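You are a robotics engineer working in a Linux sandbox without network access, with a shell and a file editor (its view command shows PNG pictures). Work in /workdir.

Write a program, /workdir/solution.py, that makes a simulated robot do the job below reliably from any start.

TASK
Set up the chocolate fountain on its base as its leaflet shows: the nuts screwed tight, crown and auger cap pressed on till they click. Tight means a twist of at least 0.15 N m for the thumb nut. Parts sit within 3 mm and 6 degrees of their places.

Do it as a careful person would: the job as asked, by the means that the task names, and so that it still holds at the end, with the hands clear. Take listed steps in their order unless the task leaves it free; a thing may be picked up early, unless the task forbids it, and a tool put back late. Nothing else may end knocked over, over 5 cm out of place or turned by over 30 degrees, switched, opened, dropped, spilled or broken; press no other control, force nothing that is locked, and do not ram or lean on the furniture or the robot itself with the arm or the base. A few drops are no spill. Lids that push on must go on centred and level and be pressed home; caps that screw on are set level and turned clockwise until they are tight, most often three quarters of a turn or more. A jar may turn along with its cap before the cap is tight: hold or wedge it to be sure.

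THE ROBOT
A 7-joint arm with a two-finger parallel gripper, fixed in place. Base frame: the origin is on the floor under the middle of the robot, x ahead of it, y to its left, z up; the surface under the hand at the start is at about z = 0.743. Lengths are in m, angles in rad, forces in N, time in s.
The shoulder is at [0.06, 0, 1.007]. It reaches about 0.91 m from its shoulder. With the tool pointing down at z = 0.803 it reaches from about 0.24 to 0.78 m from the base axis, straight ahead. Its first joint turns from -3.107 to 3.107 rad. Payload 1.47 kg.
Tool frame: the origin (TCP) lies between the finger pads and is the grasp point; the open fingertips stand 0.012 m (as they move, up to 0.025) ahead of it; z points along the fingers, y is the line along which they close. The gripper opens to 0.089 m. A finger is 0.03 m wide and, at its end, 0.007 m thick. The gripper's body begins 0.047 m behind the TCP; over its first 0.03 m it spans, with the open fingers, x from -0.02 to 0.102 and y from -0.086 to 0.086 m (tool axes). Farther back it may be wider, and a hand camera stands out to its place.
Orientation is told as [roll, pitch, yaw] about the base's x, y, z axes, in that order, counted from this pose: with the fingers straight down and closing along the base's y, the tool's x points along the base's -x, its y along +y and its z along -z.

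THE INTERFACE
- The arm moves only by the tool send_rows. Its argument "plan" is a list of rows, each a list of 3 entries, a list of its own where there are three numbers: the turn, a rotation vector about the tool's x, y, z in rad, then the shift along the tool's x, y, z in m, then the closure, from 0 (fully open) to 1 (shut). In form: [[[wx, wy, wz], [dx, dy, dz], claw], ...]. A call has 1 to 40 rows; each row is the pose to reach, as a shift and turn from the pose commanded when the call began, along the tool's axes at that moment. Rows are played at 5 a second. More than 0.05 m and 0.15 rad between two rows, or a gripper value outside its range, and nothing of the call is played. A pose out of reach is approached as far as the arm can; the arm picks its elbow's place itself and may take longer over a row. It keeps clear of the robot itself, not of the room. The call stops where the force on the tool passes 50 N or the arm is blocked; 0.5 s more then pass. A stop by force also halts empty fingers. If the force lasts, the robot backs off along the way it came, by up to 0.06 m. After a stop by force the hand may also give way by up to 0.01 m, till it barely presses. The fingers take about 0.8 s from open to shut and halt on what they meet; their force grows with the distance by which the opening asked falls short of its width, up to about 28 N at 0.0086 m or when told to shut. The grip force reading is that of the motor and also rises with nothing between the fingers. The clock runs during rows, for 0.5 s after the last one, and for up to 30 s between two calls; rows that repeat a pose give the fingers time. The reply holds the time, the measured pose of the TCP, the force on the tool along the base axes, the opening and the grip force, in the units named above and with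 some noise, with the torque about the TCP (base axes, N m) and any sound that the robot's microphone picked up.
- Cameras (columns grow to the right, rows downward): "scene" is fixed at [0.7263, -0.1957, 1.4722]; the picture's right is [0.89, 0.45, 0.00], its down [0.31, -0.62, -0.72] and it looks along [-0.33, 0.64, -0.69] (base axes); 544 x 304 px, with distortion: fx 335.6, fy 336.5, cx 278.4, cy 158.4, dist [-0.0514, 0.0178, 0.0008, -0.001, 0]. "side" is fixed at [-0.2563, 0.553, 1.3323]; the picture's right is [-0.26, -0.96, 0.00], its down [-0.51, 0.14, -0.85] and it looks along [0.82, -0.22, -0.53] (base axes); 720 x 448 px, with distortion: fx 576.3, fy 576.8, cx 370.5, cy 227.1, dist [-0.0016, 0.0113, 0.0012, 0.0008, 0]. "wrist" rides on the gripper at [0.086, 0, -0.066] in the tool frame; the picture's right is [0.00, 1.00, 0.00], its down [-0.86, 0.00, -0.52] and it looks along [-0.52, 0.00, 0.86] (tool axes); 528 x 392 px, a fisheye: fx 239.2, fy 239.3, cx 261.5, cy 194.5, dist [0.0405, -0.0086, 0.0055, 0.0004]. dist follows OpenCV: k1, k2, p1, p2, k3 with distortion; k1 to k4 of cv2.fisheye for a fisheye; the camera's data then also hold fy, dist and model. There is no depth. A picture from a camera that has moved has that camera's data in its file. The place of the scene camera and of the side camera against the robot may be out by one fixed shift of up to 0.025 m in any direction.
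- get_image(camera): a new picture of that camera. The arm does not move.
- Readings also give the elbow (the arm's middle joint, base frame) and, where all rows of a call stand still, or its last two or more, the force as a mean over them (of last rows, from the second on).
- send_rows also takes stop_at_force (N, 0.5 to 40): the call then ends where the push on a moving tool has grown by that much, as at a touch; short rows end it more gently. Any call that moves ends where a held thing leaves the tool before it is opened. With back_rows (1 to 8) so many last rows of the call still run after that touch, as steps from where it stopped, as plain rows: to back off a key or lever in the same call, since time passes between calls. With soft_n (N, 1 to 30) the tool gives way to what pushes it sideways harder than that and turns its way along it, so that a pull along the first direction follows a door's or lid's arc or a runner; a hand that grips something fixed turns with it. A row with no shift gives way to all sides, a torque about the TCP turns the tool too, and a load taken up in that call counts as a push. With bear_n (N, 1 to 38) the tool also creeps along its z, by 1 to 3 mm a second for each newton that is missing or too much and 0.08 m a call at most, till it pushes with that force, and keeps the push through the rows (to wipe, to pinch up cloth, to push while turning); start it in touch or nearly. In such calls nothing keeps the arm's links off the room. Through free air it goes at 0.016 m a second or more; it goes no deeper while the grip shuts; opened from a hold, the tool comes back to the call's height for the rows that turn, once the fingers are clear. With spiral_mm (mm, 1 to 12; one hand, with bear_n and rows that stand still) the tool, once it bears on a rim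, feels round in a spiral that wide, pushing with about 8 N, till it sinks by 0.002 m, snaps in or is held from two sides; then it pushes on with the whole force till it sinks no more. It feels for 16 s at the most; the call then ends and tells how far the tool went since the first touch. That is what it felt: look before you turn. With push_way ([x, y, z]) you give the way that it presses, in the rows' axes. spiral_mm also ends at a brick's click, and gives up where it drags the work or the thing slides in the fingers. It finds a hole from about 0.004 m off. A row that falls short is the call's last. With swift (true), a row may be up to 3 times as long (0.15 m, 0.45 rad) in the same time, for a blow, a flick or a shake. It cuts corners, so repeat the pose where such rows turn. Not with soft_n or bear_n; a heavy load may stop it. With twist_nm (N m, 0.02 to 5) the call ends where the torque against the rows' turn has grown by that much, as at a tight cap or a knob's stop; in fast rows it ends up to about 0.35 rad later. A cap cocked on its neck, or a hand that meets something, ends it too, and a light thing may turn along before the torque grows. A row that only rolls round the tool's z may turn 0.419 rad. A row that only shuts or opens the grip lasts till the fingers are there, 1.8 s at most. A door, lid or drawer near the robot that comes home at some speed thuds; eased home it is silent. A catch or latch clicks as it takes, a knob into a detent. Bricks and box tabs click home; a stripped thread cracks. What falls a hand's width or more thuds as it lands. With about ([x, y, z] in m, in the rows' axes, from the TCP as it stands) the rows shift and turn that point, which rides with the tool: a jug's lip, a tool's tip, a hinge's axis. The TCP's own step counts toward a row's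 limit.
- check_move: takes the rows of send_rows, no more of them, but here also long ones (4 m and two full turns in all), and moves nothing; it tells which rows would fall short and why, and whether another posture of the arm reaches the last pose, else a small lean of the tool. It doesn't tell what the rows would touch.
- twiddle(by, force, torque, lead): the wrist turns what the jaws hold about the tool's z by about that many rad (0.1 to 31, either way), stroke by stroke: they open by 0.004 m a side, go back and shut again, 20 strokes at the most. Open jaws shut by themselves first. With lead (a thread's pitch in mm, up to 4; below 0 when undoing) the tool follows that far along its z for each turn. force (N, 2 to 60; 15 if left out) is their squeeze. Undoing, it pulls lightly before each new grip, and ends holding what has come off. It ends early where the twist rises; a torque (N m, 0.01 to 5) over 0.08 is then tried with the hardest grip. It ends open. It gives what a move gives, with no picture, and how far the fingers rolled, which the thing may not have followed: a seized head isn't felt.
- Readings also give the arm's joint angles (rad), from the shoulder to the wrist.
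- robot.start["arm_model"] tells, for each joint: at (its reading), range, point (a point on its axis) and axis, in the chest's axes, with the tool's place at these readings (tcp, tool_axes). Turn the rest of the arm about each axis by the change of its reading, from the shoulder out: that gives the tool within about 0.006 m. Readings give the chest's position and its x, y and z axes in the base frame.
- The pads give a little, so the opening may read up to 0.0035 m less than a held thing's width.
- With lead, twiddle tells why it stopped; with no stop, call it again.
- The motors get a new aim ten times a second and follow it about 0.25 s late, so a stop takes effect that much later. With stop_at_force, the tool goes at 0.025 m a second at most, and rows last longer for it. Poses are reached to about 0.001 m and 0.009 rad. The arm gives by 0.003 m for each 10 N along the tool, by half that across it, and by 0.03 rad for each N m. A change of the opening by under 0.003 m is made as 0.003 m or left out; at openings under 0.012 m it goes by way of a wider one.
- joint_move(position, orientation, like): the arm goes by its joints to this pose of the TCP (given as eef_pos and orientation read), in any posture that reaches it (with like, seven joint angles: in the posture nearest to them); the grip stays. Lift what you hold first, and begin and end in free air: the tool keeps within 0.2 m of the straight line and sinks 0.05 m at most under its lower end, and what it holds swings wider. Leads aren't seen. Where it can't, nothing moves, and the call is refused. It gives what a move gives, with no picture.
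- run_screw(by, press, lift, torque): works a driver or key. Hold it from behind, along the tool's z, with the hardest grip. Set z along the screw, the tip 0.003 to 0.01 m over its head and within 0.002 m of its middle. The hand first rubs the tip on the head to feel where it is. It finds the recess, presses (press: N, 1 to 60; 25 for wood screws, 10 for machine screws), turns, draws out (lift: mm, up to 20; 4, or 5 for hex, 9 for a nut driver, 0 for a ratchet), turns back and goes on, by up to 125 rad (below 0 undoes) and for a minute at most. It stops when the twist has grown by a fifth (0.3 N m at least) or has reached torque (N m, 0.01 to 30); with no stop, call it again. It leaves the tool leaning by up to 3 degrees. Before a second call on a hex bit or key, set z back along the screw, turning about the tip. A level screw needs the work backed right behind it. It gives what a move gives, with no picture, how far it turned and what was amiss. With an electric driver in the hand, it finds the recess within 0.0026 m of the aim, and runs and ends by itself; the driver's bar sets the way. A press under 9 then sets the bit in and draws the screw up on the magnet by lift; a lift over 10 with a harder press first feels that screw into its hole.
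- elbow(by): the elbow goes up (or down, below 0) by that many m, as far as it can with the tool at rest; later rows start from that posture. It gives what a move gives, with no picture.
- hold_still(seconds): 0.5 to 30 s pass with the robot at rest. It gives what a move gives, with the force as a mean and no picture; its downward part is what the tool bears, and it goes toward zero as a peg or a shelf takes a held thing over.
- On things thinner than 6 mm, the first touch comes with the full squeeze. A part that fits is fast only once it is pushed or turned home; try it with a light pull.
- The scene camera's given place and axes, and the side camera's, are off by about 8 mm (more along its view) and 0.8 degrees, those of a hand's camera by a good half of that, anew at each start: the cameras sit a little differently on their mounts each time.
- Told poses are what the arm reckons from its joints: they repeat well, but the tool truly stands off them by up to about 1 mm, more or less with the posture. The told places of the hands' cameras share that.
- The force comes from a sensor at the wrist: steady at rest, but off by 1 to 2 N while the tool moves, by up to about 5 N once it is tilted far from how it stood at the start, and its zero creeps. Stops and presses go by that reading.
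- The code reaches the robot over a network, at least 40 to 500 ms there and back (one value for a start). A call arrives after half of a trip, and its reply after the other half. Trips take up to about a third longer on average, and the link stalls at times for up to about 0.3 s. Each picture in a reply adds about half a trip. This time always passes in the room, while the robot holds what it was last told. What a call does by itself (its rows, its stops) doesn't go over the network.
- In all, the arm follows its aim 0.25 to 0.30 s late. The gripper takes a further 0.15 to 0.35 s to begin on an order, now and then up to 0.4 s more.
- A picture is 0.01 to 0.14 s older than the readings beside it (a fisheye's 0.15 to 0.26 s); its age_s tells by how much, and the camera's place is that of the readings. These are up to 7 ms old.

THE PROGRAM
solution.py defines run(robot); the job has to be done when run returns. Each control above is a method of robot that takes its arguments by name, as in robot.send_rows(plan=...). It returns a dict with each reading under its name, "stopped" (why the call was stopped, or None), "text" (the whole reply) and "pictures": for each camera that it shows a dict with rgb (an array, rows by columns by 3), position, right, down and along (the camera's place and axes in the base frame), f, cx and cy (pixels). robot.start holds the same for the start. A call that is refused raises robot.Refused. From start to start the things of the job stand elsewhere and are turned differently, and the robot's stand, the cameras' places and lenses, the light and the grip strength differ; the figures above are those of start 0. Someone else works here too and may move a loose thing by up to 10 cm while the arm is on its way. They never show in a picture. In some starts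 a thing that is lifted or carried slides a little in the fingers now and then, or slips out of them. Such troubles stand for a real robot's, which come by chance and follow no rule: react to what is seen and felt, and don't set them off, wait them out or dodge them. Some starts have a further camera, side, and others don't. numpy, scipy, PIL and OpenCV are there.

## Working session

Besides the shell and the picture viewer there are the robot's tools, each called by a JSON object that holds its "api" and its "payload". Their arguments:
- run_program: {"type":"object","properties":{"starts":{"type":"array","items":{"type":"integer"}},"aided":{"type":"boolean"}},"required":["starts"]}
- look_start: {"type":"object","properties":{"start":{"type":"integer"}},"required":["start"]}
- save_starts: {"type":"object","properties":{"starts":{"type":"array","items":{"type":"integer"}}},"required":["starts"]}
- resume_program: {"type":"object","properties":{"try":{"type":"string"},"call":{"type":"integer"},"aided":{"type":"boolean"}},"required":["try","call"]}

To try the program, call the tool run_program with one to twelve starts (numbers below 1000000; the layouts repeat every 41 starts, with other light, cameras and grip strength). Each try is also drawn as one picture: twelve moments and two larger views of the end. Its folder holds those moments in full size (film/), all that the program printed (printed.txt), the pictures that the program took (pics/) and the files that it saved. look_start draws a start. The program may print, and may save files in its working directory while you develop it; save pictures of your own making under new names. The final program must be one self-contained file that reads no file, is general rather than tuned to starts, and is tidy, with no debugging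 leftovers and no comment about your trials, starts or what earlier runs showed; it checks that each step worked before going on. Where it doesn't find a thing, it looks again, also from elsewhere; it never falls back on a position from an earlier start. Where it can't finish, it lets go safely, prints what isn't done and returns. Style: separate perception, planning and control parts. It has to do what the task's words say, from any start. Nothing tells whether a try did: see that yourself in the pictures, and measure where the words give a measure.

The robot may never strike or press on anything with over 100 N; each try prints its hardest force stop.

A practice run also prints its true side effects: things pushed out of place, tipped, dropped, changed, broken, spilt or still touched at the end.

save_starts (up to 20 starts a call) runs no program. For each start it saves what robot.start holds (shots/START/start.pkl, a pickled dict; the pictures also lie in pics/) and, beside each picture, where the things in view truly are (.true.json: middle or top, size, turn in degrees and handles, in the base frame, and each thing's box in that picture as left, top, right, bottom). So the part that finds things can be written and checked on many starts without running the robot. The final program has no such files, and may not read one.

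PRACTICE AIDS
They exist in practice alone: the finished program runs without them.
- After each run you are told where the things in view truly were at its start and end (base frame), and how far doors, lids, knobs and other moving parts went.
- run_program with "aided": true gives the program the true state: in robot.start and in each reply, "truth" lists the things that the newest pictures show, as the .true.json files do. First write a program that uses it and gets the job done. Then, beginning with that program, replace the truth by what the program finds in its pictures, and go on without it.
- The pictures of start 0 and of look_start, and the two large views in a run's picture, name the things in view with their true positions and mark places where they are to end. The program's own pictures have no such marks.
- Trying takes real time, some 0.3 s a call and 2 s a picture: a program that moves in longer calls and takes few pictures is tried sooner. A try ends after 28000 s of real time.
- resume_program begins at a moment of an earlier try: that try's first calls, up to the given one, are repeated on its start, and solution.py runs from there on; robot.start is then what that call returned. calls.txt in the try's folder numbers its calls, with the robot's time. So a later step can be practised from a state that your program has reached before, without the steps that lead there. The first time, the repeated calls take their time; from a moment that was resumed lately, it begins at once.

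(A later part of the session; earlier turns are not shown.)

{"api": "run_program", "payload": {"starts": [82,83,84,85,86,87,88,89,90,91,92,95]}}

```text
start 82: the program ran to its end; ended at 2931 s after 1240 calls; force stops 0; side effects: none; picture: runs/039_start82/film.png
truly, at the start (base frame, m): fountain base middle [0.536, 0.45, 0.791], turned -47.0 degrees; shaft seal middle [0.325, 0.567, 0.748], turned 16.0 degrees; fountain auger middle [0.38, 0.497, 0.824], turned -45.0 degrees; fountain tower middle [0.427, 0.649, 0.822], turned 94.0 degrees; crumb screen middle [0.258, 0.471, 0.755], turned -44.0 degrees; largest tier middle [0.712, 0.314, 0.756], turned -47.0 degrees; large tier middle [0.508, 0.165, 0.756], turned -120.0 degrees; small tier middle [0.584, 0.27, 0.756], turned -42.0 degrees; smallest tier middle [0.435, 0.287, 0.756], turned -23.0 degrees; thumb nut middle [0.369, 0.546, 0.751], turned 115.0 degrees; thumb nut middle [0.644, 0.378, 0.751], turned 31.0 degrees; thumb nut middle [0.383, 0.225, 0.75], turned 119.0 degrees; fountain crown middle [0.369, 0.379, 0.754], turned 96.0 degrees; auger cap middle [0.316, 0.31, 0.757], turned -53.0 degrees; lantern cell middle [0.649, 0.058, 0.774], turned -45.0 degrees; lantern cell middle [0.697, 0.106, 0.774], turned -45.0 degrees
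truly, at the end (base frame, m): fountain base middle [0.554, 0.435, 0.791], turned -48.0 degrees; shaft seal middle [0.553, 0.434, 0.82], turned -12.0 degrees; fountain auger middle [0.553, 0.435, 0.906], turned -46.0 degrees; fountain tower middle [0.543, 0.438, 0.894], turned 71.0 degrees; crumb screen middle [0.553, 0.435, 0.827], turned -70.0 degrees; largest tier middle [0.554, 0.435, 0.865], turned -25.0 degrees; large tier middle [0.555, 0.435, 0.894], turned -95.0 degrees; small tier middle [0.555, 0.435, 0.921], turned -25.0 degrees; smallest tier middle [0.555, 0.434, 0.947], turned -24.0 degrees; thumb nut middle [0.59, 0.467, 0.827], turned -81.0 degrees; thumb nut middle [0.564, 0.387, 0.827], turned -19.0 degrees; fountain crown middle [0.554, 0.435, 0.975], turned 88.0 degrees; auger cap middle [0.267, 0.401, 0.756], turned -173.0 degrees
Once more: the large tier did not come up: stopped in row 6: the held thing left the tool; the commanded pose is now the measured one.
Once more: the auger cap left the fingers.
Once more: the auger cap is no longer where it was.
Once more: the auger cap is no longer where it was.
Once more: the auger cap is no longer where it was.
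Once more: the auger cap left the fingers.
Once more: the auger cap is no longer where it was.
Once more: the auger cap is no longer where it was.
Once more: the auger cap is no longer where it was.
Once more: the auger cap is no longer where it was.
Once more: the auger cap does not go down.
Stopped: the auger cap left the fingers. Not done: auger cap.
time 2930.5 calls 1240 views 213

start 83: the program ran to its end; ended at 1545 s after 697 calls; force stops 0; side effects: none; picture: runs/039_start83/film.png
truly, at the start (base frame, m): fountain base middle [0.61, 0.391, 0.791], turned -47.0 degrees; shaft seal middle [0.441, 0.636, 0.748], turned -51.0 degrees; fountain auger middle [0.451, 0.426, 0.824], turned -45.0 degrees; fountain tower middle [0.543, 0.601, 0.822], turned -141.0 degrees; crumb screen middle [0.319, 0.402, 0.755], turned -45.0 degrees; largest tier middle [0.784, 0.239, 0.756], turned -45.0 degrees; large tier middle [0.634, 0.078, 0.756], turned -45.0 degrees; small tier middle [0.655, 0.204, 0.756], turned -45.0 degrees; smallest tier middle [0.552, 0.236, 0.756], turned -49.0 degrees; thumb nut middle [0.499, 0.479, 0.751], turned 37.0 degrees; thumb nut middle [0.459, 0.25, 0.751], turned -1.0 degrees; thumb nut middle [0.594, 0.159, 0.751], turned -149.0 degrees; fountain crown middle [0.438, 0.316, 0.754], turned 47.0 degrees; auger cap middle [0.547, 0.119, 0.757], turned -28.0 degrees
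truly, at the end (base frame, m): fountain base middle [0.589, 0.389, 0.791], turned -47.0 degrees; shaft seal middle [0.589, 0.389, 0.82], turned -81.0 degrees; fountain auger middle [0.589, 0.389, 0.906], turned -49.0 degrees; fountain tower middle [0.592, 0.378, 0.894], turned -168.0 degrees; crumb screen middle [0.59, 0.39, 0.827], turned -63.0 degrees; largest tier middle [0.59, 0.39, 0.865], turned -23.0 degrees; large tier middle [0.59, 0.39, 0.894], turned -22.0 degrees; small tier middle [0.59, 0.389, 0.921], turned -32.0 degrees; smallest tier middle [0.59, 0.389, 0.947], turned -36.0 degrees; thumb nut middle [0.625, 0.423, 0.827], turned -97.0 degrees; thumb nut middle [0.542, 0.404, 0.827], turned 52.0 degrees; thumb nut middle [0.6, 0.342, 0.827], turned -26.0 degrees; fountain crown middle [0.59, 0.39, 0.975], turned 42.0 degrees; auger cap middle [0.59, 0.39, 0.986], turned -5.0 degrees; chocolate fountain leaflet middle [0.798, 0.612, 0.873], turned -45.0 degrees
time 1544.4 calls 697 views 84

start 84: the program ran to its end; ended at 2807 s after 1213 calls; force stops 0; side effects: none; picture: runs/039_start84/film.png
truly, at the start (base frame, m): fountain base middle [0.506, 0.427, 0.791], turned 46.0 degrees; shaft seal middle [0.415, 0.52, 0.748], turned -90.0 degrees; fountain auger middle [0.309, 0.426, 0.824], turned -45.0 degrees; fountain tower middle [0.27, 0.51, 0.822], turned -48.0 degrees; crumb screen middle [0.174, 0.41, 0.755], turned -44.0 degrees; largest tier middle [0.666, 0.278, 0.756], turned 93.0 degrees; large tier middle [0.494, 0.043, 0.756], turned 110.0 degrees; small tier middle [0.484, 0.222, 0.756], turned -49.0 degrees; smallest tier middle [0.367, 0.254, 0.756], turned 146.0 degrees; thumb nut middle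 [0.259, 0.24, 0.751], turned 70.0 degrees; thumb nut middle [0.346, 0.165, 0.751], turned -60.0 degrees; thumb nut middle [0.223, 0.299, 0.751], turned 19.0 degrees; fountain crown middle [0.297, 0.347, 0.754], turned -116.0 degrees; auger cap middle [0.569, 0.147, 0.757], turned 108.0 degrees; chocolate fountain leaflet middle [0.696, 0.573, 0.873], turned -52.0 degrees
truly, at the end (base frame, m): fountain base middle [0.504, 0.424, 0.791], turned 44.0 degrees; shaft seal middle [0.504, 0.423, 0.82], turned -97.0 degrees; fountain auger middle [0.504, 0.424, 0.906], turned -45.0 degrees; fountain tower middle [0.515, 0.427, 0.894], turned -76.0 degrees; crumb screen middle [0.504, 0.424, 0.827], turned -77.0 degrees; largest tier middle [0.504, 0.424, 0.865], turned 117.0 degrees; large tier middle [0.504, 0.424, 0.894], turned 153.0 degrees; small tier middle [0.505, 0.424, 0.921], turned -35.0 degrees; smallest tier middle [0.504, 0.424, 0.947], turned 150.0 degrees; thumb nut middle [0.551, 0.436, 0.827], turned -133.0 degrees; thumb nut middle [0.469, 0.459, 0.827], turned -74.0 degrees; thumb nut middle [0.49, 0.377, 0.827], turned 109.0 degrees; fountain crown middle [0.504, 0.424, 0.975], turned -130.0 degrees; auger cap middle [0.504, 0.424, 0.986], turned 132.0 degrees; chocolate fountain leaflet middle [0.696, 0.573, 0.873], turned -52.0 degrees
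Once more: the shaft seal cannot be held over its place.
Once more: the shaft seal is not to be found.
Once more: the shaft seal is not to be found.
Once more: the shaft seal is not to be found.
Once more: the shaft seal is not to be found.
Once more: the shaft seal is no longer where it was.
Once more: the shaft seal does not go down.
Once more: the shaft seal is not seen square between the fingers.
Once more: the shaft seal is no longer where it was.
time 2807.2 calls 1213 views 192

start 85: the program ran to its end; ended at 1601 s after 738 calls; force stops 0; side effects: none; picture: runs/039_start85/film.png
truly, at the start (base frame, m): fountain base middle [0.55, -0.217, 0.791], turned -90.0 degrees; shaft seal middle [0.64, 0.038, 0.748], turned 167.0 degrees; fountain auger middle [0.47, -0.067, 0.824], turned -90.0 degrees; fountain tower middle [0.545, 0.043, 0.822], turned 93.0 degrees; crumb screen middle [0.365, 0.011, 0.755], turned -90.0 degrees; largest tier middle [0.609, -0.394, 0.756], turned -94.0 degrees; large tier middle [0.353, -0.443, 0.756], turned -90.0 degrees; small tier middle [0.48, -0.424, 0.756], turned -91.0 degrees; smallest tier middle [0.368, -0.249, 0.756], turned -98.0 degrees; thumb nut middle [0.278, -0.321, 0.749], turned -161.0 degrees; thumb nut middle [0.423, -0.092, 0.751], turned -72.0 degrees; thumb nut middle [0.588, -0.046, 0.751], turned -136.0 degrees; fountain crown middle [0.375, -0.16, 0.754], turned -168.0 degrees; auger cap middle [0.291, -0.264, 0.757], turned -38.0 degrees
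truly, at the end (base frame, m): fountain base middle [0.55, -0.217, 0.791], turned -90.0 degrees; shaft seal middle [0.55, -0.217, 0.82], turned 52.0 degrees; fountain auger middle [0.549, -0.216, 0.906], turned -89.0 degrees; fountain tower middle [0.543, -0.206, 0.894], turned 31.0 degrees; crumb screen middle [0.549, -0.216, 0.827], turned -119.0 degrees; largest tier middle [0.549, -0.216, 0.865], turned -83.0 degrees; large tier middle [0.549, -0.216, 0.894], turned -61.0 degrees; small tier middle [0.549, -0.216, 0.921], turned -71.0 degrees; smallest tier middle [0.549, -0.216, 0.947], turned -77.0 degrees; thumb nut middle [0.599, -0.216, 0.827], turned -158.0 degrees; thumb nut middle [0.525, -0.174, 0.827], turned -51.0 degrees; thumb nut middle [0.525, -0.259, 0.827], turned -41.0 degrees; fountain crown middle [0.549, -0.216, 0.975], turned -170.0 degrees; auger cap middle [0.549, -0.216, 0.986], turned -9.0 degrees; chocolate fountain leaflet middle [0.817, -0.256, 0.873], turned -89.0 degrees
Once more: the shaft seal left the fingers.
Once more: the shaft seal does not sit right.
time 1600.4 calls 738 views 90

start 86: the program ran to its end; ended at 1388 s after 613 calls; force stops 0; side effects: none; picture: runs/039_start86/film.png
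truly, at the start (base frame, m): fountain base middle [0.55, -0.107, 0.791], turned -90.0 degrees; shaft seal middle [0.505, 0.126, 0.748], turned -178.0 degrees; fountain auger middle [0.47, 0.033, 0.824], turned -90.0 degrees; fountain tower middle [0.644, 0.137, 0.821], turned -75.0 degrees; crumb screen middle [0.365, 0.111, 0.755], turned -90.0 degrees; largest tier middle [0.573, -0.335, 0.756], turned -90.0 degrees; large tier middle [0.318, -0.324, 0.756], turned 94.0 degrees; small tier middle [0.448, -0.298, 0.756], turned -93.0 degrees; smallest tier middle [0.378, -0.193, 0.756], turned -99.0 degrees; thumb nut middle [0.544, 0.074, 0.751], turned 97.0 degrees; thumb nut middle [0.306, -0.206, 0.751], turned 32.0 degrees; thumb nut middle [0.412, -0.097, 0.751], turned -77.0 degrees; fountain crown middle [0.404, -0.009, 0.754], turned -67.0 degrees; auger cap middle [0.342, -0.087, 0.757], turned 64.0 degrees
truly, at the end (base frame, m): fountain base middle [0.55, -0.107, 0.791], turned -90.0 degrees; shaft seal middle [0.55, -0.107, 0.82], turned 155.0 degrees; fountain auger middle [0.55, -0.107, 0.906], turned -89.0 degrees; fountain tower middle [0.562, -0.107, 0.894], turned -89.0 degrees; crumb screen middle [0.55, -0.107, 0.827], turned -119.0 degrees; largest tier middle [0.551, -0.107, 0.865], turned -70.0 degrees; large tier middle [0.55, -0.107, 0.894], turned 135.0 degrees; small tier middle [0.55, -0.107, 0.921], turned -73.0 degrees; smallest tier middle [0.55, -0.107, 0.947], turned -79.0 degrees; thumb nut middle [0.525, -0.149, 0.827], turned 163.0 degrees; thumb nut middle [0.599, -0.107, 0.827], turned 143.0 degrees; thumb nut middle [0.525, -0.065, 0.827], turned 147.0 degrees; fountain crown middle [0.55, -0.107, 0.975], turned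 -79.0 degrees; auger cap middle [0.55, -0.107, 0.986], turned 74.0 degrees; chocolate fountain leaflet middle [0.814, -0.213, 0.873], turned -82.0 degrees
Once more: the thumb nut is no longer where it was.
time 1388.3 calls 613 views 83

start 87: the program ran to its end; ended at 1366 s after 652 calls; force stops 0; side effects: none; picture: runs/039_start87/film.png
truly, at the start (base frame, m): fountain base middle [0.535, 0.384, 0.791], turned -45.0 degrees; shaft seal middle [0.295, 0.291, 0.748], turned -45.0 degrees; fountain auger middle [0.38, 0.426, 0.824], turned -45.0 degrees; fountain tower middle [0.354, 0.537, 0.822], turned -146.0 degrees; crumb screen middle [0.25, 0.407, 0.755], turned -45.0 degrees; largest tier middle [0.737, 0.289, 0.756], turned -8.0 degrees; large tier middle [0.549, 0.042, 0.756], turned -101.0 degrees; small tier middle [0.584, 0.204, 0.756], turned -45.0 degrees; smallest tier middle [0.477, 0.232, 0.756], turned -45.0 degrees; thumb nut middle [0.464, 0.506, 0.751], turned -120.0 degrees; thumb nut middle [0.346, 0.204, 0.751], turned 144.0 degrees; thumb nut middle [0.655, 0.156, 0.751], turned 119.0 degrees; fountain crown middle [0.407, 0.287, 0.754], turned 16.0 degrees; auger cap middle [0.432, 0.171, 0.757], turned -92.0 degrees; lantern cell middle [0.649, -0.013, 0.774], turned -45.0 degrees; lantern cell middle [0.697, -0.061, 0.774], turned -45.0 degrees
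truly, at the end (base frame, m): fountain base middle [0.533, 0.396, 0.791], turned -41.0 degrees; shaft seal middle [0.534, 0.397, 0.82], turned -49.0 degrees; fountain auger middle [0.534, 0.397, 0.906], turned -42.0 degrees; fountain tower middle [0.538, 0.386, 0.894], turned -161.0 degrees; crumb screen middle [0.534, 0.396, 0.827], turned -70.0 degrees; largest tier middle [0.533, 0.397, 0.865], turned 10.0 degrees; large tier middle [0.534, 0.397, 0.894], turned -64.0 degrees; small tier middle [0.534, 0.396, 0.921], turned -23.0 degrees; smallest tier middle [0.534, 0.397, 0.947], turned -37.0 degrees; thumb nut middle [0.485, 0.406, 0.827], turned 14.0 degrees; thumb nut middle [0.549, 0.35, 0.827], turned 147.0 degrees; fountain crown middle [0.534, 0.397, 0.975], turned 40.0 degrees; auger cap middle [0.534, 0.397, 0.986], turned -74.0 degrees; chocolate fountain leaflet middle [0.766, 0.559, 0.873], turned -48.0 degrees
time 1365.9 calls 652 views 81

start 88: the program ran to its end; ended at 1473 s after 722 calls; force stops 0; side effects: none; picture: runs/039_start88/film.png
truly, at the start (base frame, m): fountain base middle [0.571, 0.419, 0.791], turned -45.0 degrees; shaft seal middle [0.373, 0.553, 0.748], turned 122.0 degrees; fountain auger middle [0.415, 0.462, 0.824], turned -45.0 degrees; fountain tower middle [0.444, 0.638, 0.822], turned 134.0 degrees; crumb screen middle [0.282, 0.437, 0.755], turned -41.0 degrees; largest tier middle [0.769, 0.287, 0.756], turned -145.0 degrees; large tier middle [0.598, 0.083, 0.756], turned 150.0 degrees; small tier middle [0.619, 0.239, 0.756], turned -45.0 degrees; smallest tier middle [0.511, 0.274, 0.756], turned -46.0 degrees; thumb nut middle [0.495, 0.188, 0.751], turned -123.0 degrees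; thumb nut middle [0.47, 0.498, 0.751], turned -62.0 degrees; thumb nut middle [0.41, 0.195, 0.75], turned -152.0 degrees; fountain crown middle [0.421, 0.332, 0.754], turned -93.0 degrees; auger cap middle [0.382, 0.267, 0.757], turned 86.0 degrees
truly, at the end (base frame, m): fountain base middle [0.559, 0.438, 0.791], turned -38.0 degrees; shaft seal middle [0.559, 0.438, 0.82], turned 123.0 degrees; fountain auger middle [0.559, 0.438, 0.906], turned -37.0 degrees; fountain tower middle [0.548, 0.44, 0.894], turned 82.0 degrees; crumb screen middle [0.559, 0.439, 0.827], turned -49.0 degrees; largest tier middle [0.559, 0.438, 0.865], turned -123.0 degrees; large tier middle [0.56, 0.439, 0.894], turned -179.0 degrees; small tier middle [0.56, 0.438, 0.921], turned -33.0 degrees; smallest tier middle [0.559, 0.439, 0.947], turned -35.0 degrees; thumb nut middle [0.511, 0.445, 0.827], turned 121.0 degrees; thumb nut middle [0.589, 0.477, 0.827], turned -128.0 degrees; fountain crown middle [0.56, 0.439, 0.975], turned -93.0 degrees; auger cap middle [0.56, 0.439, 0.986], turned 87.0 degrees; chocolate fountain leaflet middle [0.726, 0.641, 0.873], turned -41.0 degrees
time 1472.5 calls 722 views 81

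start 89: the program ran to its end; ended at 1255 s after 586 calls; force stops 0; side effects: none; picture: runs/039_start89/film.png
truly, at the start (base frame, m): fountain base middle [0.55, -0.107, 0.791], turned -90.0 degrees; shaft seal middle [0.327, -0.094, 0.748], turned -83.0 degrees; fountain auger middle [0.47, 0.033, 0.824], turned -90.0 degrees; fountain tower middle [0.627, 0.07, 0.822], turned -101.0 degrees; crumb screen middle [0.354, 0.107, 0.755], turned -89.0 degrees; largest tier middle [0.638, -0.314, 0.756], turned -7.0 degrees; large tier middle [0.353, -0.343, 0.756], turned -90.0 degrees; small tier middle [0.488, -0.281, 0.756], turned -160.0 degrees; smallest tier middle [0.356, -0.191, 0.756], turned 10.0 degrees; thumb nut middle [0.427, -0.193, 0.751], turned 62.0 degrees; thumb nut middle [0.468, -0.367, 0.751], turned -59.0 degrees; thumb nut middle [0.462, 0.092, 0.751], turned -126.0 degrees; fountain crown middle [0.394, -0.082, 0.754], turned -83.0 degrees; auger cap middle [0.286, -0.258, 0.757], turned -96.0 degrees; lantern cell middle [0.418, -0.468, 0.774], turned -90.0 degrees; lantern cell middle [0.35, -0.468, 0.774], turned -90.0 degrees
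truly, at the end (base frame, m): fountain base middle [0.55, -0.107, 0.791], turned -90.0 degrees; shaft seal middle [0.55, -0.107, 0.82], turned -72.0 degrees; fountain auger middle [0.55, -0.107, 0.906], turned -89.0 degrees; fountain tower middle [0.561, -0.107, 0.894], turned -90.0 degrees; crumb screen middle [0.55, -0.107, 0.827], turned -120.0 degrees; largest tier middle [0.549, -0.107, 0.865], turned 12.0 degrees; large tier middle [0.55, -0.107, 0.894], turned -51.0 degrees; small tier middle [0.55, -0.107, 0.921], turned -141.0 degrees; smallest tier middle [0.549, -0.107, 0.947], turned 30.0 degrees; thumb nut middle [0.526, -0.149, 0.827], turned 44.0 degrees; thumb nut middle [0.599, -0.107, 0.827], turned 75.0 degrees; thumb nut middle [0.525, -0.065, 0.827], turned -21.0 degrees; fountain crown middle [0.549, -0.107, 0.975], turned -86.0 degrees; auger cap middle [0.549, -0.107, 0.986], turned -56.0 degrees; chocolate fountain leaflet middle [0.861, -0.112, 0.873], turned -90.0 degrees
time 1255.3 calls 586 views 75

start 90: the program ran to its end; ended at 1298 s after 629 calls; force stops 0; side effects: none; picture: runs/039_start90/film.png
truly, at the start (base frame, m): fountain base middle [0.55, -0.157, 0.791], turned -90.0 degrees; shaft seal middle [0.458, 0.066, 0.748], turned -132.0 degrees; fountain auger middle [0.47, -0.017, 0.824], turned -90.0 degrees; fountain tower middle [0.568, 0.021, 0.822], turned -143.0 degrees; crumb screen middle [0.335, 0.07, 0.755], turned 169.0 degrees; largest tier middle [0.573, -0.385, 0.756], turned -90.0 degrees; large tier middle [0.353, -0.393, 0.756], turned -90.0 degrees; small tier middle [0.457, -0.319, 0.756], turned -90.0 degrees; smallest tier middle [0.39, -0.207, 0.756], turned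 -71.0 degrees; thumb nut middle [0.473, -0.397, 0.751], turned -117.0 degrees; thumb nut middle [0.319, -0.201, 0.751], turned -96.0 degrees; thumb nut middle [0.278, -0.26, 0.75], turned 125.0 degrees; fountain crown middle [0.299, -0.071, 0.754], turned -78.0 degrees; auger cap middle [0.403, -0.056, 0.757], turned 110.0 degrees
truly, at the end (base frame, m): fountain base middle [0.55, -0.157, 0.791], turned -90.0 degrees; shaft seal middle [0.55, -0.157, 0.82], turned -168.0 degrees; fountain auger middle [0.549, -0.157, 0.906], turned -87.0 degrees; fountain tower middle [0.543, -0.167, 0.894], turned 150.0 degrees; crumb screen middle [0.549, -0.157, 0.827], turned 138.0 degrees; largest tier middle [0.549, -0.157, 0.865], turned -70.0 degrees; large tier middle [0.549, -0.157, 0.894], turned -51.0 degrees; small tier middle [0.55, -0.156, 0.921], turned -70.0 degrees; smallest tier middle [0.549, -0.157, 0.947], turned -52.0 degrees; thumb nut middle [0.599, -0.157, 0.827], turned 4.0 degrees; thumb nut middle [0.525, -0.199, 0.827], turned -95.0 degrees; thumb nut middle [0.525, -0.115, 0.827], turned -125.0 degrees; fountain crown middle [0.549, -0.156, 0.975], turned -80.0 degrees; auger cap middle [0.549, -0.156, 0.986], turned 103.0 degrees; chocolate fountain leaflet middle [0.809, -0.122, 0.873], turned -84.0 degrees
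time 1298.5 calls 629 views 78

start 91: the program ran to its end; ended at 1305 s after 609 calls; force stops 0; side effects: none; picture: runs/039_start91/film.png
truly, at the start (base frame, m): fountain base middle [0.55, -0.207, 0.791], turned -90.0 degrees; shaft seal middle [0.402, -0.09, 0.748], turned 164.0 degrees; fountain auger middle [0.47, -0.067, 0.824], turned -90.0 degrees; fountain tower middle [0.546, 0.034, 0.822], turned 5.0 degrees; crumb screen middle [0.365, 0.011, 0.755], turned -90.0 degrees; largest tier middle [0.574, -0.421, 0.756], turned -89.0 degrees; large tier middle [0.323, -0.417, 0.756], turned -159.0 degrees; small tier middle [0.454, -0.378, 0.756], turned -87.0 degrees; smallest tier middle [0.355, -0.263, 0.756], turned -100.0 degrees; thumb nut middle [0.531, -0.057, 0.751], turned -109.0 degrees; thumb nut middle [0.357, -0.096, 0.751], turned -74.0 degrees; thumb nut middle [0.277, -0.233, 0.749], turned -88.0 degrees; fountain crown middle [0.379, -0.172, 0.754], turned -103.0 degrees; auger cap middle [0.465, -0.479, 0.757], turned 116.0 degrees
truly, at the end (base frame, m): fountain base middle [0.55, -0.207, 0.791], turned -90.0 degrees; shaft seal middle [0.55, -0.207, 0.82], turned 155.0 degrees; fountain auger middle [0.55, -0.207, 0.906], turned -90.0 degrees; fountain tower middle [0.543, -0.196, 0.894], turned 31.0 degrees; crumb screen middle [0.551, -0.207, 0.827], turned -119.0 degrees; largest tier middle [0.549, -0.207, 0.865], turned -69.0 degrees; large tier middle [0.549, -0.207, 0.894], turned -119.0 degrees; small tier middle [0.549, -0.207, 0.921], turned -67.0 degrees; smallest tier middle [0.549, -0.207, 0.947], turned -81.0 degrees; thumb nut middle [0.525, -0.164, 0.827], turned -128.0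 degrees; thumb nut middle [0.525, -0.249, 0.827], turned 68.0 degrees; thumb nut middle [0.599, -0.207, 0.827], turned -106.0 degrees; fountain crown middle [0.549, -0.207, 0.975], turned -103.0 degrees; auger cap middle [0.549, -0.207, 0.986], turned 145.0 degrees; chocolate fountain leaflet middle [0.834, -0.242, 0.873], turned -100.0 degrees
time 1305.0 calls 609 views 77

start 92: the program ran to its end; ended at 1543 s after 654 calls; force stops 0; side effects: none; picture: runs/039_start92/film.png
truly, at the start (base frame, m): fountain base middle [0.648, 0.349, 0.791], turned -44.0 degrees; shaft seal middle [0.408, 0.476, 0.748], turned 67.0 degrees; fountain auger middle [0.486, 0.391, 0.824], turned -45.0 degrees; fountain tower middle [0.535, 0.562, 0.822], turned -79.0 degrees; crumb screen middle [0.329, 0.346, 0.755], turned -67.0 degrees; largest tier middle [0.827, 0.232, 0.756], turned 1.0 degrees; large tier middle [0.669, 0.042, 0.756], turned -45.0 degrees; small tier middle [0.69, 0.168, 0.756], turned -45.0 degrees; smallest tier middle [0.569, 0.215, 0.756], turned -45.0 degrees; thumb nut middle [0.541, 0.064, 0.75], turned -131.0 degrees; thumb nut middle [0.586, 0.466, 0.751], turned -153.0 degrees; thumb nut middle [0.503, 0.447, 0.751], turned 30.0 degrees; fountain crown middle [0.487, 0.286, 0.754], turned -56.0 degrees; auger cap middle [0.521, 0.14, 0.757], turned -15.0 degrees; lantern cell middle [0.755, -0.048, 0.774], turned -45.0 degrees; lantern cell middle [0.803, 0.0, 0.774], turned -45.0 degrees
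truly, at the end (base frame, m): fountain base middle [0.636, 0.339, 0.791], turned 34.0 degrees; shaft seal middle [0.636, 0.339, 0.82], turned 122.0 degrees; fountain auger middle [0.636, 0.339, 0.906], turned 34.0 degrees; fountain tower middle [0.63, 0.349, 0.894], turned 34.0 degrees; crumb screen middle [0.329, 0.346, 0.755], turned -67.0 degrees; largest tier middle [0.827, 0.232, 0.756], turned 1.0 degrees; large tier middle [0.669, 0.042, 0.756], turned -45.0 degrees; small tier middle [0.69, 0.168, 0.756], turned -45.0 degrees; smallest tier middle [0.569, 0.215, 0.756], turned -45.0 degrees; thumb nut middle [0.685, 0.342, 0.827], turned 164.0 degrees; thumb nut middle [0.645, 0.459, 0.751], turned -151.0 degrees; thumb nut middle [0.615, 0.295, 0.827], turned 69.0 degrees; fountain crown middle [0.487, 0.286, 0.754], turned -56.0 degrees; auger cap middle [0.521, 0.14, 0.757], turned -15.0 degrees; lantern cell middle [0.802, -0.004, 0.774], turned -46.0 degrees; lantern cell middle [0.755, -0.048, 0.774], turned -45.0 degrees
Once more: the thumb nut is no longer where it was.
Once more: the thumb nut is no longer where it was.
Once more: the thumb nut is no longer where it was.
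Once more: the thumb nut is no longer where it was.
Once more: the thumb nut is not to be found.
Once more: the thumb nut is no longer where it was.
Once more: the hand cannot get at the toppled thumb nut.
Once more: the hand cannot get at the toppled thumb nut.
Once more: the hand cannot get at the toppled thumb nut.
Once more: the hand cannot get at the toppled thumb nut.
Once more: the hand cannot get at the toppled thumb nut.
Stopped: the thumb nut is no longer where it was. Not done: thumb nut, crumb screen, largest tier, large tier, small tier, smallest tier, crown, auger cap.
time 1542.5 calls 654 views 113

start 95: the program ran to its end; ended at 1455 s after 670 calls; force stops 0; side effects: none; picture: runs/039_start95/film.png
truly, at the start (base frame, m): fountain base middle [0.5, 0.348, 0.791], turned -45.0 degrees; shaft seal middle [0.424, 0.453, 0.748], turned 104.0 degrees; fountain auger middle [0.344, 0.391, 0.824], turned -45.0 degrees; fountain tower middle [0.314, 0.496, 0.822], turned 156.0 degrees; crumb screen middle [0.215, 0.372, 0.755], turned -45.0 degrees; largest tier middle [0.703, 0.266, 0.756], turned -63.0 degrees; large tier middle [0.528, 0.042, 0.756], turned -45.0 degrees; small tier middle [0.579, 0.185, 0.756], turned -44.0 degrees; smallest tier middle [0.405, 0.211, 0.756], turned 145.0 degrees; thumb nut middle [0.319, 0.239, 0.751], turned -142.0 degrees; thumb nut middle [0.611, 0.105, 0.751], turned -147.0 degrees; thumb nut middle [0.379, 0.425, 0.751], turned 28.0 degrees; fountain crown middle [0.354, 0.294, 0.754], turned 129.0 degrees; auger cap middle [0.483, 0.163, 0.757], turned -115.0 degrees; lantern cell middle [0.614, -0.048, 0.774], turned -45.0 degrees; lantern cell middle [0.662, 0.0, 0.774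], turned -45.0 degrees
truly, at the end (base frame, m): fountain base middle [0.494, 0.329, 0.791], turned -46.0 degrees; fountain auger middle [0.494, 0.329, 0.906], turned -44.0 degrees; fountain tower middle [0.482, 0.332, 0.894], turned 74.0 degrees; crumb screen middle [0.494, 0.33, 0.827], turned -77.0 degrees; largest tier middle [0.494, 0.33, 0.865], turned -49.0 degrees; large tier middle [0.494, 0.329, 0.894], turned 13.0 degrees; small tier middle [0.494, 0.33, 0.921], turned -29.0 degrees; smallest tier middle [0.494, 0.329, 0.947], turned 149.0 degrees; thumb nut middle [0.447, 0.343, 0.827], turned -143.0 degrees; thumb nut middle [0.506, 0.282, 0.827], turned -141.0 degrees; thumb nut middle [0.529, 0.364, 0.827], turned -26.0 degrees; fountain crown middle [0.494, 0.329, 0.975], turned 127.0 degrees; auger cap middle [0.494, 0.329, 0.986], turned -100.0 degrees
time 1454.5 calls 670 views 88
```

```bash
cd /workdir
W=150 dev/L 039_start82 | sed -n '/> pick <auger cap/,$p' | grep -vE "come_down|fit_fountain|close_on|> survey|< survey|recover|> release|< put_down|lower_to|fit_next|fallen|lift_clear|refind" | head -70
```

```text
 659 1607.7 > pick <auger cap [314.9 310.4 743.7] t2.0 s0.80> seat[554.1 433.9 972.5]
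 662 1617.5 = refit <auger cap [314.9 310.4 743.7] t2.0 s0.80> -> <auger cap [315.6 311. 743.6] t1.7 s0.95> True
 666 1623.7 = refit <auger cap [315.6 311. 743.6] t1.7 s0.95> -> <auger cap [315.4 310.9 743.6] t1.9 s0.89> True
 672 1634.6 = fit_held <auger cap [314.8 310.8 783.1] t2.0 s0.89> -> <auger cap [314.7 310.9 782.8] t2.4 s0.64> 0.6374
 672 1634.6 > bring seat[554.1 433.9 972.5]
 673 1638.3 TROUBLE travel the auger cap left the fingers
 693 1679.4 > pick <auger cap [393.2 361. 755.7] t87.5 s0.62> seat[553.7 433.8 972.2]
 696 1692.6 = refit <auger cap [393.2 361. 755.7] t87.5 s0.62> -> <auger cap [400.1 361.5 752.7] t75.3 s0.70> True
 699 1697.6 = refit <auger cap [400.1 361.5 752.7] t75.3 s0.70> -> <auger cap [400.1 361.5 752.7] t75.3 s0.00> False
 699 1697.6 TROUBLE pick the auger cap is no longer where it was
 717 1734.7 > pick <auger cap [394.1 361.4 755.2] t85.9 s0.61> seat[553.7 433.8 972.4]
 720 1747.6 = refit <auger cap [394.1 361.4 755.2] t85.9 s0.61> -> <auger cap [421.8 358.5 753.6] t80.1 s0.63> True
 723 1752.2 = refit <auger cap [421.8 358.5 753.6] t80.1 s0.63> -> <auger cap [420. 358.8 756.8] t83.1 s0.39> True
 729 1763.0 = fit_held <auger cap [420.2 358.5 796.8] t83.1 s0.39> -> <auger cap [419.8 358.6 796.5] t83.5 s0.33> 0.3338
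 729 1763.0 > put_down
 748 1805.0 > pick <auger cap [236.1 448.2 769.9] t178.3 s0.78> seat[553.6 434. 972.3]
 753 1821.3 = refit <auger cap [236.1 448.2 769.9] t178.3 s0.78> -> <auger cap [236.7 449. 770.4] t178.9 s0.63> True
 756 1826.5 = refit <auger cap [236.7 449. 770.4] t178.9 s0.63> -> <auger cap [236.7 449. 770.4] t178.9 s0.00> False
 756 1826.5 TROUBLE pick the auger cap is no longer where it was
 775 1863.7 > pick <auger cap [236.3 447.6 770.2] t177.8 s0.72> seat[554. 433.9 971.9]
 779 1880.3 = refit <auger cap [236.3 447.6 770.2] t177.8 s0.72> -> <auger cap [235.9 448. 770.6] t178.7 s0.64> True
 782 1885.3 = refit <auger cap [235.9 448. 770.6] t178.7 s0.64> -> <auger cap [236.6 448.1 770. ] t179.8 s0.41> True
 788 1896.8 = fit_held <auger cap [236.4 448.5 810.1] t179.8 s0.41> -> <auger cap [238.3 448.8 811.3] t175.1 s0.56> 0.5579
 788 1896.8 > put_down
 809 1943.6 > pick <auger cap [217.6 441. 757. ] t93.6 s0.61> seat[553.6 433.9 972.2]
 812 1955.9 = refit <auger cap [217.6 441. 757. ] t93.6 s0.61> -> <auger cap [218. 441.9 755.2] t81.8 s0.75> True
 815 1960.5 = refit <auger cap [218. 441.9 755.2] t81.8 s0.75> -> <auger cap [214.6 440.6 755.4] t87.6 s0.59> True
 821 1971.5 = fit_held <auger cap [214.7 440.5 795.4] t87.6 s0.59> -> <auger cap [214.5 440.5 794.9] t87.2 s0.72> 0.7161
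 821 1971.5 > put_down
 825 1984.6 > untangle
 827 1994.7 < untangle cpu0
 847 2039.6 > pick <auger cap [230.1 446.7 769.7] t178.6 s0.76> seat[553.3 433.5 972.4]
 850 2053.8 = refit <auger cap [230.1 446.7 769.7] t178.6 s0.76> -> <auger cap [231.1 446.8 770.2] t179.0 s0.65> True
 853 2058.8 = refit <auger cap [231.1 446.8 770.2] t179.0 s0.65> -> <auger cap [231.1 446.8 770.2] t179.0 s0.00> False
 853 2058.8 TROUBLE pick the auger cap is no longer where it was
 874 2100.7 > pick <auger cap [230.6 446.8 769.8] t178.4 s0.75> seat[553.2 433.7 972.2]
 877 2113.6 = refit <auger cap [230.6 446.8 769.8] t178.4 s0.75> -> <auger cap [230.4 447. 771.2] t174.1 s0.64> True
 880 2118.7 = refit <auger cap [230.4 447. 771.2] t174.1 s0.64> -> <auger cap [231. 446.7 770.1] t175.6 s0.52> True
 886 2130.0 = fit_held <auger cap [231.1 446.9 810. ] t175.6 s0.52> -> <auger cap [231.1 446.7 810.2] t175.5 s0.43> 0.4261
 886 2130.0 > put_down
 907 2176.8 > pick <auger cap [224.5 440.5 754.3] t78.7 s0.60> seat[553.4 433.6 972.2]
 910 2188.3 = refit <auger cap [224.5 440.5 754.3] t78.7 s0.60> -> <auger cap [224.2 440.1 753.7] t78.5 s0.63> True
 913 2192.9 = refit <auger cap [224.2 440.1 753.7] t78.5 s0.63> -> <auger cap [224.7 440.1 754.9] t79.6 s0.57> True
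 920 2205.3 = fit_held <auger cap [224.4 439.9 794.5] t79.6 s0.57> -> <auger cap [225. 440.1 795.9] t82.8 s0.40> 0.4016
 920 2205.3 > put_down
 921 2213.3 TROUBLE travel the auger cap left the fingers
 940 2251.1 > pick <auger cap [258.7 428.9 769.4] t179.5 s0.72> seat[552.9 433.6 972.4]
 943 2263.6 = refit <auger cap [258.7 428.9 769.4] t179.5 s0.72> -> <auger cap [259.5 429.8 770.6] t179.4 s0.61> True
 946 2268.5 = refit <auger cap [259.5 429.8 770.6] t179.4 s0.61> -> <auger cap [259.5 429.8 770.6] t179.4 s0.00> False
 946 2268.5 TROUBLE pick the auger cap is no longer where it was
 964 2304.2 > pick <auger cap [258.7 428.7 770. ] t178.6 s0.78> seat[553.1 433.7 971.7]
 967 2319.0 = refit <auger cap [258.7 428.7 770. ] t178.6 s0.78> -> <auger cap [258.2 429.4 770.9] t178.8 s0.60> True
 970 2324.2 = refit <auger cap [258.2 429.4 770.9] t178.8 s0.60> -> <auger cap [258.4 429.3 770.5] t179.5 s0.39> True
 976 2335.4 = fit_held <auger cap [258.3 430.4 809.9] t179.5 s0.39> -> <auger cap [261.1 429.2 810.5] t175.4 s0.54> 0.5438
 976 2335.4 > put_down
1001 2389.1 > pick <auger cap [220.4 439.7 757.8] t92.0 s0.58> seat[553.2 434.5 972.2]
1004 2402.2 = refit <auger cap [220.4 439.7 757.8] t92.0 s0.58> -> <auger cap [230.1 458.1 753.5] t92.9 s0.60> True
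1008 2415.2 = refit <auger cap [230.1 458.1 753.5] t92.9 s0.60> -> <auger cap [230.1 458.1 753.5] t92.9 s0.00> False
1008 2415.2 TROUBLE pick the auger cap is no longer where it was
1028 2456.2 > pick <auger cap [220. 440.6 756.5] t89.6 s0.57> seat[552.8 434.6 972.7]
1032 2469.1 = refit <auger cap [220. 440.6 756.5] t89.6 s0.57> -> <auger cap [221. 441.3 755.8] t82.1 s0.74> True
1035 2473.5 = refit <auger cap [221. 441.3 755.8] t82.1 s0.74> -> <auger cap [219.6 440.9 755.3] t83.4 s0.51> True
1041 2484.1 = fit_held <auger cap [219.9 440.8 794.8] t83.4 s0.51> -> <auger cap [215.9 439.5 794.3] t87.5 s0.77> 0.7741
1041 2484.1 > put_down
1065 2536.8 > pick <auger cap [229.7 445.4 770.3] t178.6 s0.74> seat[553.2 434.3 972.4]
1068 2551.7 = refit <auger cap [229.7 445.4 770.3] t178.6 s0.74> -> <auger cap [230.2 445. 770.9] t179.7 s0.66> True
1071 2556.8 = refit <auger cap [230.2 445. 770.9] t179.7 s0.66> -> <auger cap [230.2 445. 770.9] t179.7 s0.00> False
1071 2556.8 TROUBLE pick the auger cap is no longer where it was
1089 2594.8 > pick <auger cap [229.5 445.6 770. ] t178.4 s0.71> seat[553.2 434.6 972.2]
1092 2606.8 = refit <auger cap [229.5 445.6 770. ] t178.4 s0.71> -> <auger cap [229.6 445.4 769.6] t176.0 s0.73> True
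```

```bash
cd /workdir && W=150 dev/L 039_start92 | sed -n '/DONE 5/,$p' | grep -vE "come_down|fit_fountain|close_on|> survey|< survey|recover|> release|< put_down|lower_to|fit_next|fallen|lift_clear|refind" | head -50
```

```text
 365 792.7 > turn_base 1.2217 [0.6265, 0.3353, 0.8164]
 379 834.0 < turn_base cpu4
 379 834.0 > turn_base 0.3491 [0.6261, 0.3359, 0.8164]
 391 869.6 < turn_base cpu3
 391 869.6 > pick <thumb nut [795.7 -2.5 756.3] t115.7 s0.39> None
 395 879.8 = refit <thumb nut [795.7 -2.5 756.3] t115.7 s0.39> -> <thumb nut [794. -1.5 758. ] t131.6 s0.52> True
 398 883.5 = refit <thumb nut [794. -1.5 758. ] t131.6 s0.52> -> <thumb nut [794. -1.5 758. ] t131.6 s0.00> False
 398 883.5 TROUBLE pick the thumb nut is no longer where it was
 417 916.3 > pick <thumb nut [798.3 -1.5 756.6] t116.9 s0.44> None
 421 940.7 = refit <thumb nut [798.3 -1.5 756.6] t116.9 s0.44> -> <thumb nut [789.3 7. 746.1] t47.7 s0.36> True
 425 945.8 = refit <thumb nut [789.3 7. 746.1] t47.7 s0.36> -> <thumb nut [789.3 7. 746.1] t47.7 s0.00> False
 425 945.8 TROUBLE pick the thumb nut is no longer where it was
 445 980.1 > pick <thumb nut [796.3 -5.2 756.4] t116.0 s0.38> None
 448 1000.5 = refit <thumb nut [796.3 -5.2 756.4] t116.0 s0.38> -> <thumb nut [796.3 -5.2 756.4] t116.0 s0.00> False
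 448 1000.5 TROUBLE pick the thumb nut is no longer where it was
 506 1147.3 > pick <thumb nut [725.2 -62. 753.1] t86.0 s0.33> None
 510 1172.7 = refit <thumb nut [725.2 -62. 753.1] t86.0 s0.33> -> <thumb nut [725.2 -62. 753.1] t86.0 s0.00> False
 510 1172.7 TROUBLE pick the thumb nut is no longer where it was
 529 1207.1 > pick <thumb nut [715.1 296.3 822.1] t71.4 s0.48> None
 529 1207.1 TROUBLE pick the hand cannot get at the toppled thumb nut
 550 1257.4 > pick <thumb nut [715.2 295.8 822.1] t71.1 s0.49> None
 550 1257.4 TROUBLE pick the hand cannot get at the toppled thumb nut
 588 1360.6 > pick <thumb nut [676.8 259. 820. ] t69.4 s0.51> None
 588 1360.6 TROUBLE pick the hand cannot get at the toppled thumb nut
 609 1418.6 > pick <thumb nut [714.8 296.6 820.8] t71.4 s0.48> None
 609 1418.6 TROUBLE pick the hand cannot get at the toppled thumb nut
 629 1466.9 > pick <thumb nut [714.7 295.2 823.1] t71.2 s0.45> None
 629 1466.9 TROUBLE pick the hand cannot get at the toppled thumb nut
 648 1515.8 > pick <thumb nut [786.6 -14.9 756.8] t115.0 s0.36> None
 652 1538.8 = refit <thumb nut [786.6 -14.9 756.8] t115.0 s0.36> -> <thumb nut [786.6 -14.9 756.8] t115.0 s0.00> False
 652 1538.8 TROUBLE pick the thumb nut is no longer where it was
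 652 1538.8 > withdraw
 654 1542.5 < withdraw cpu0
```

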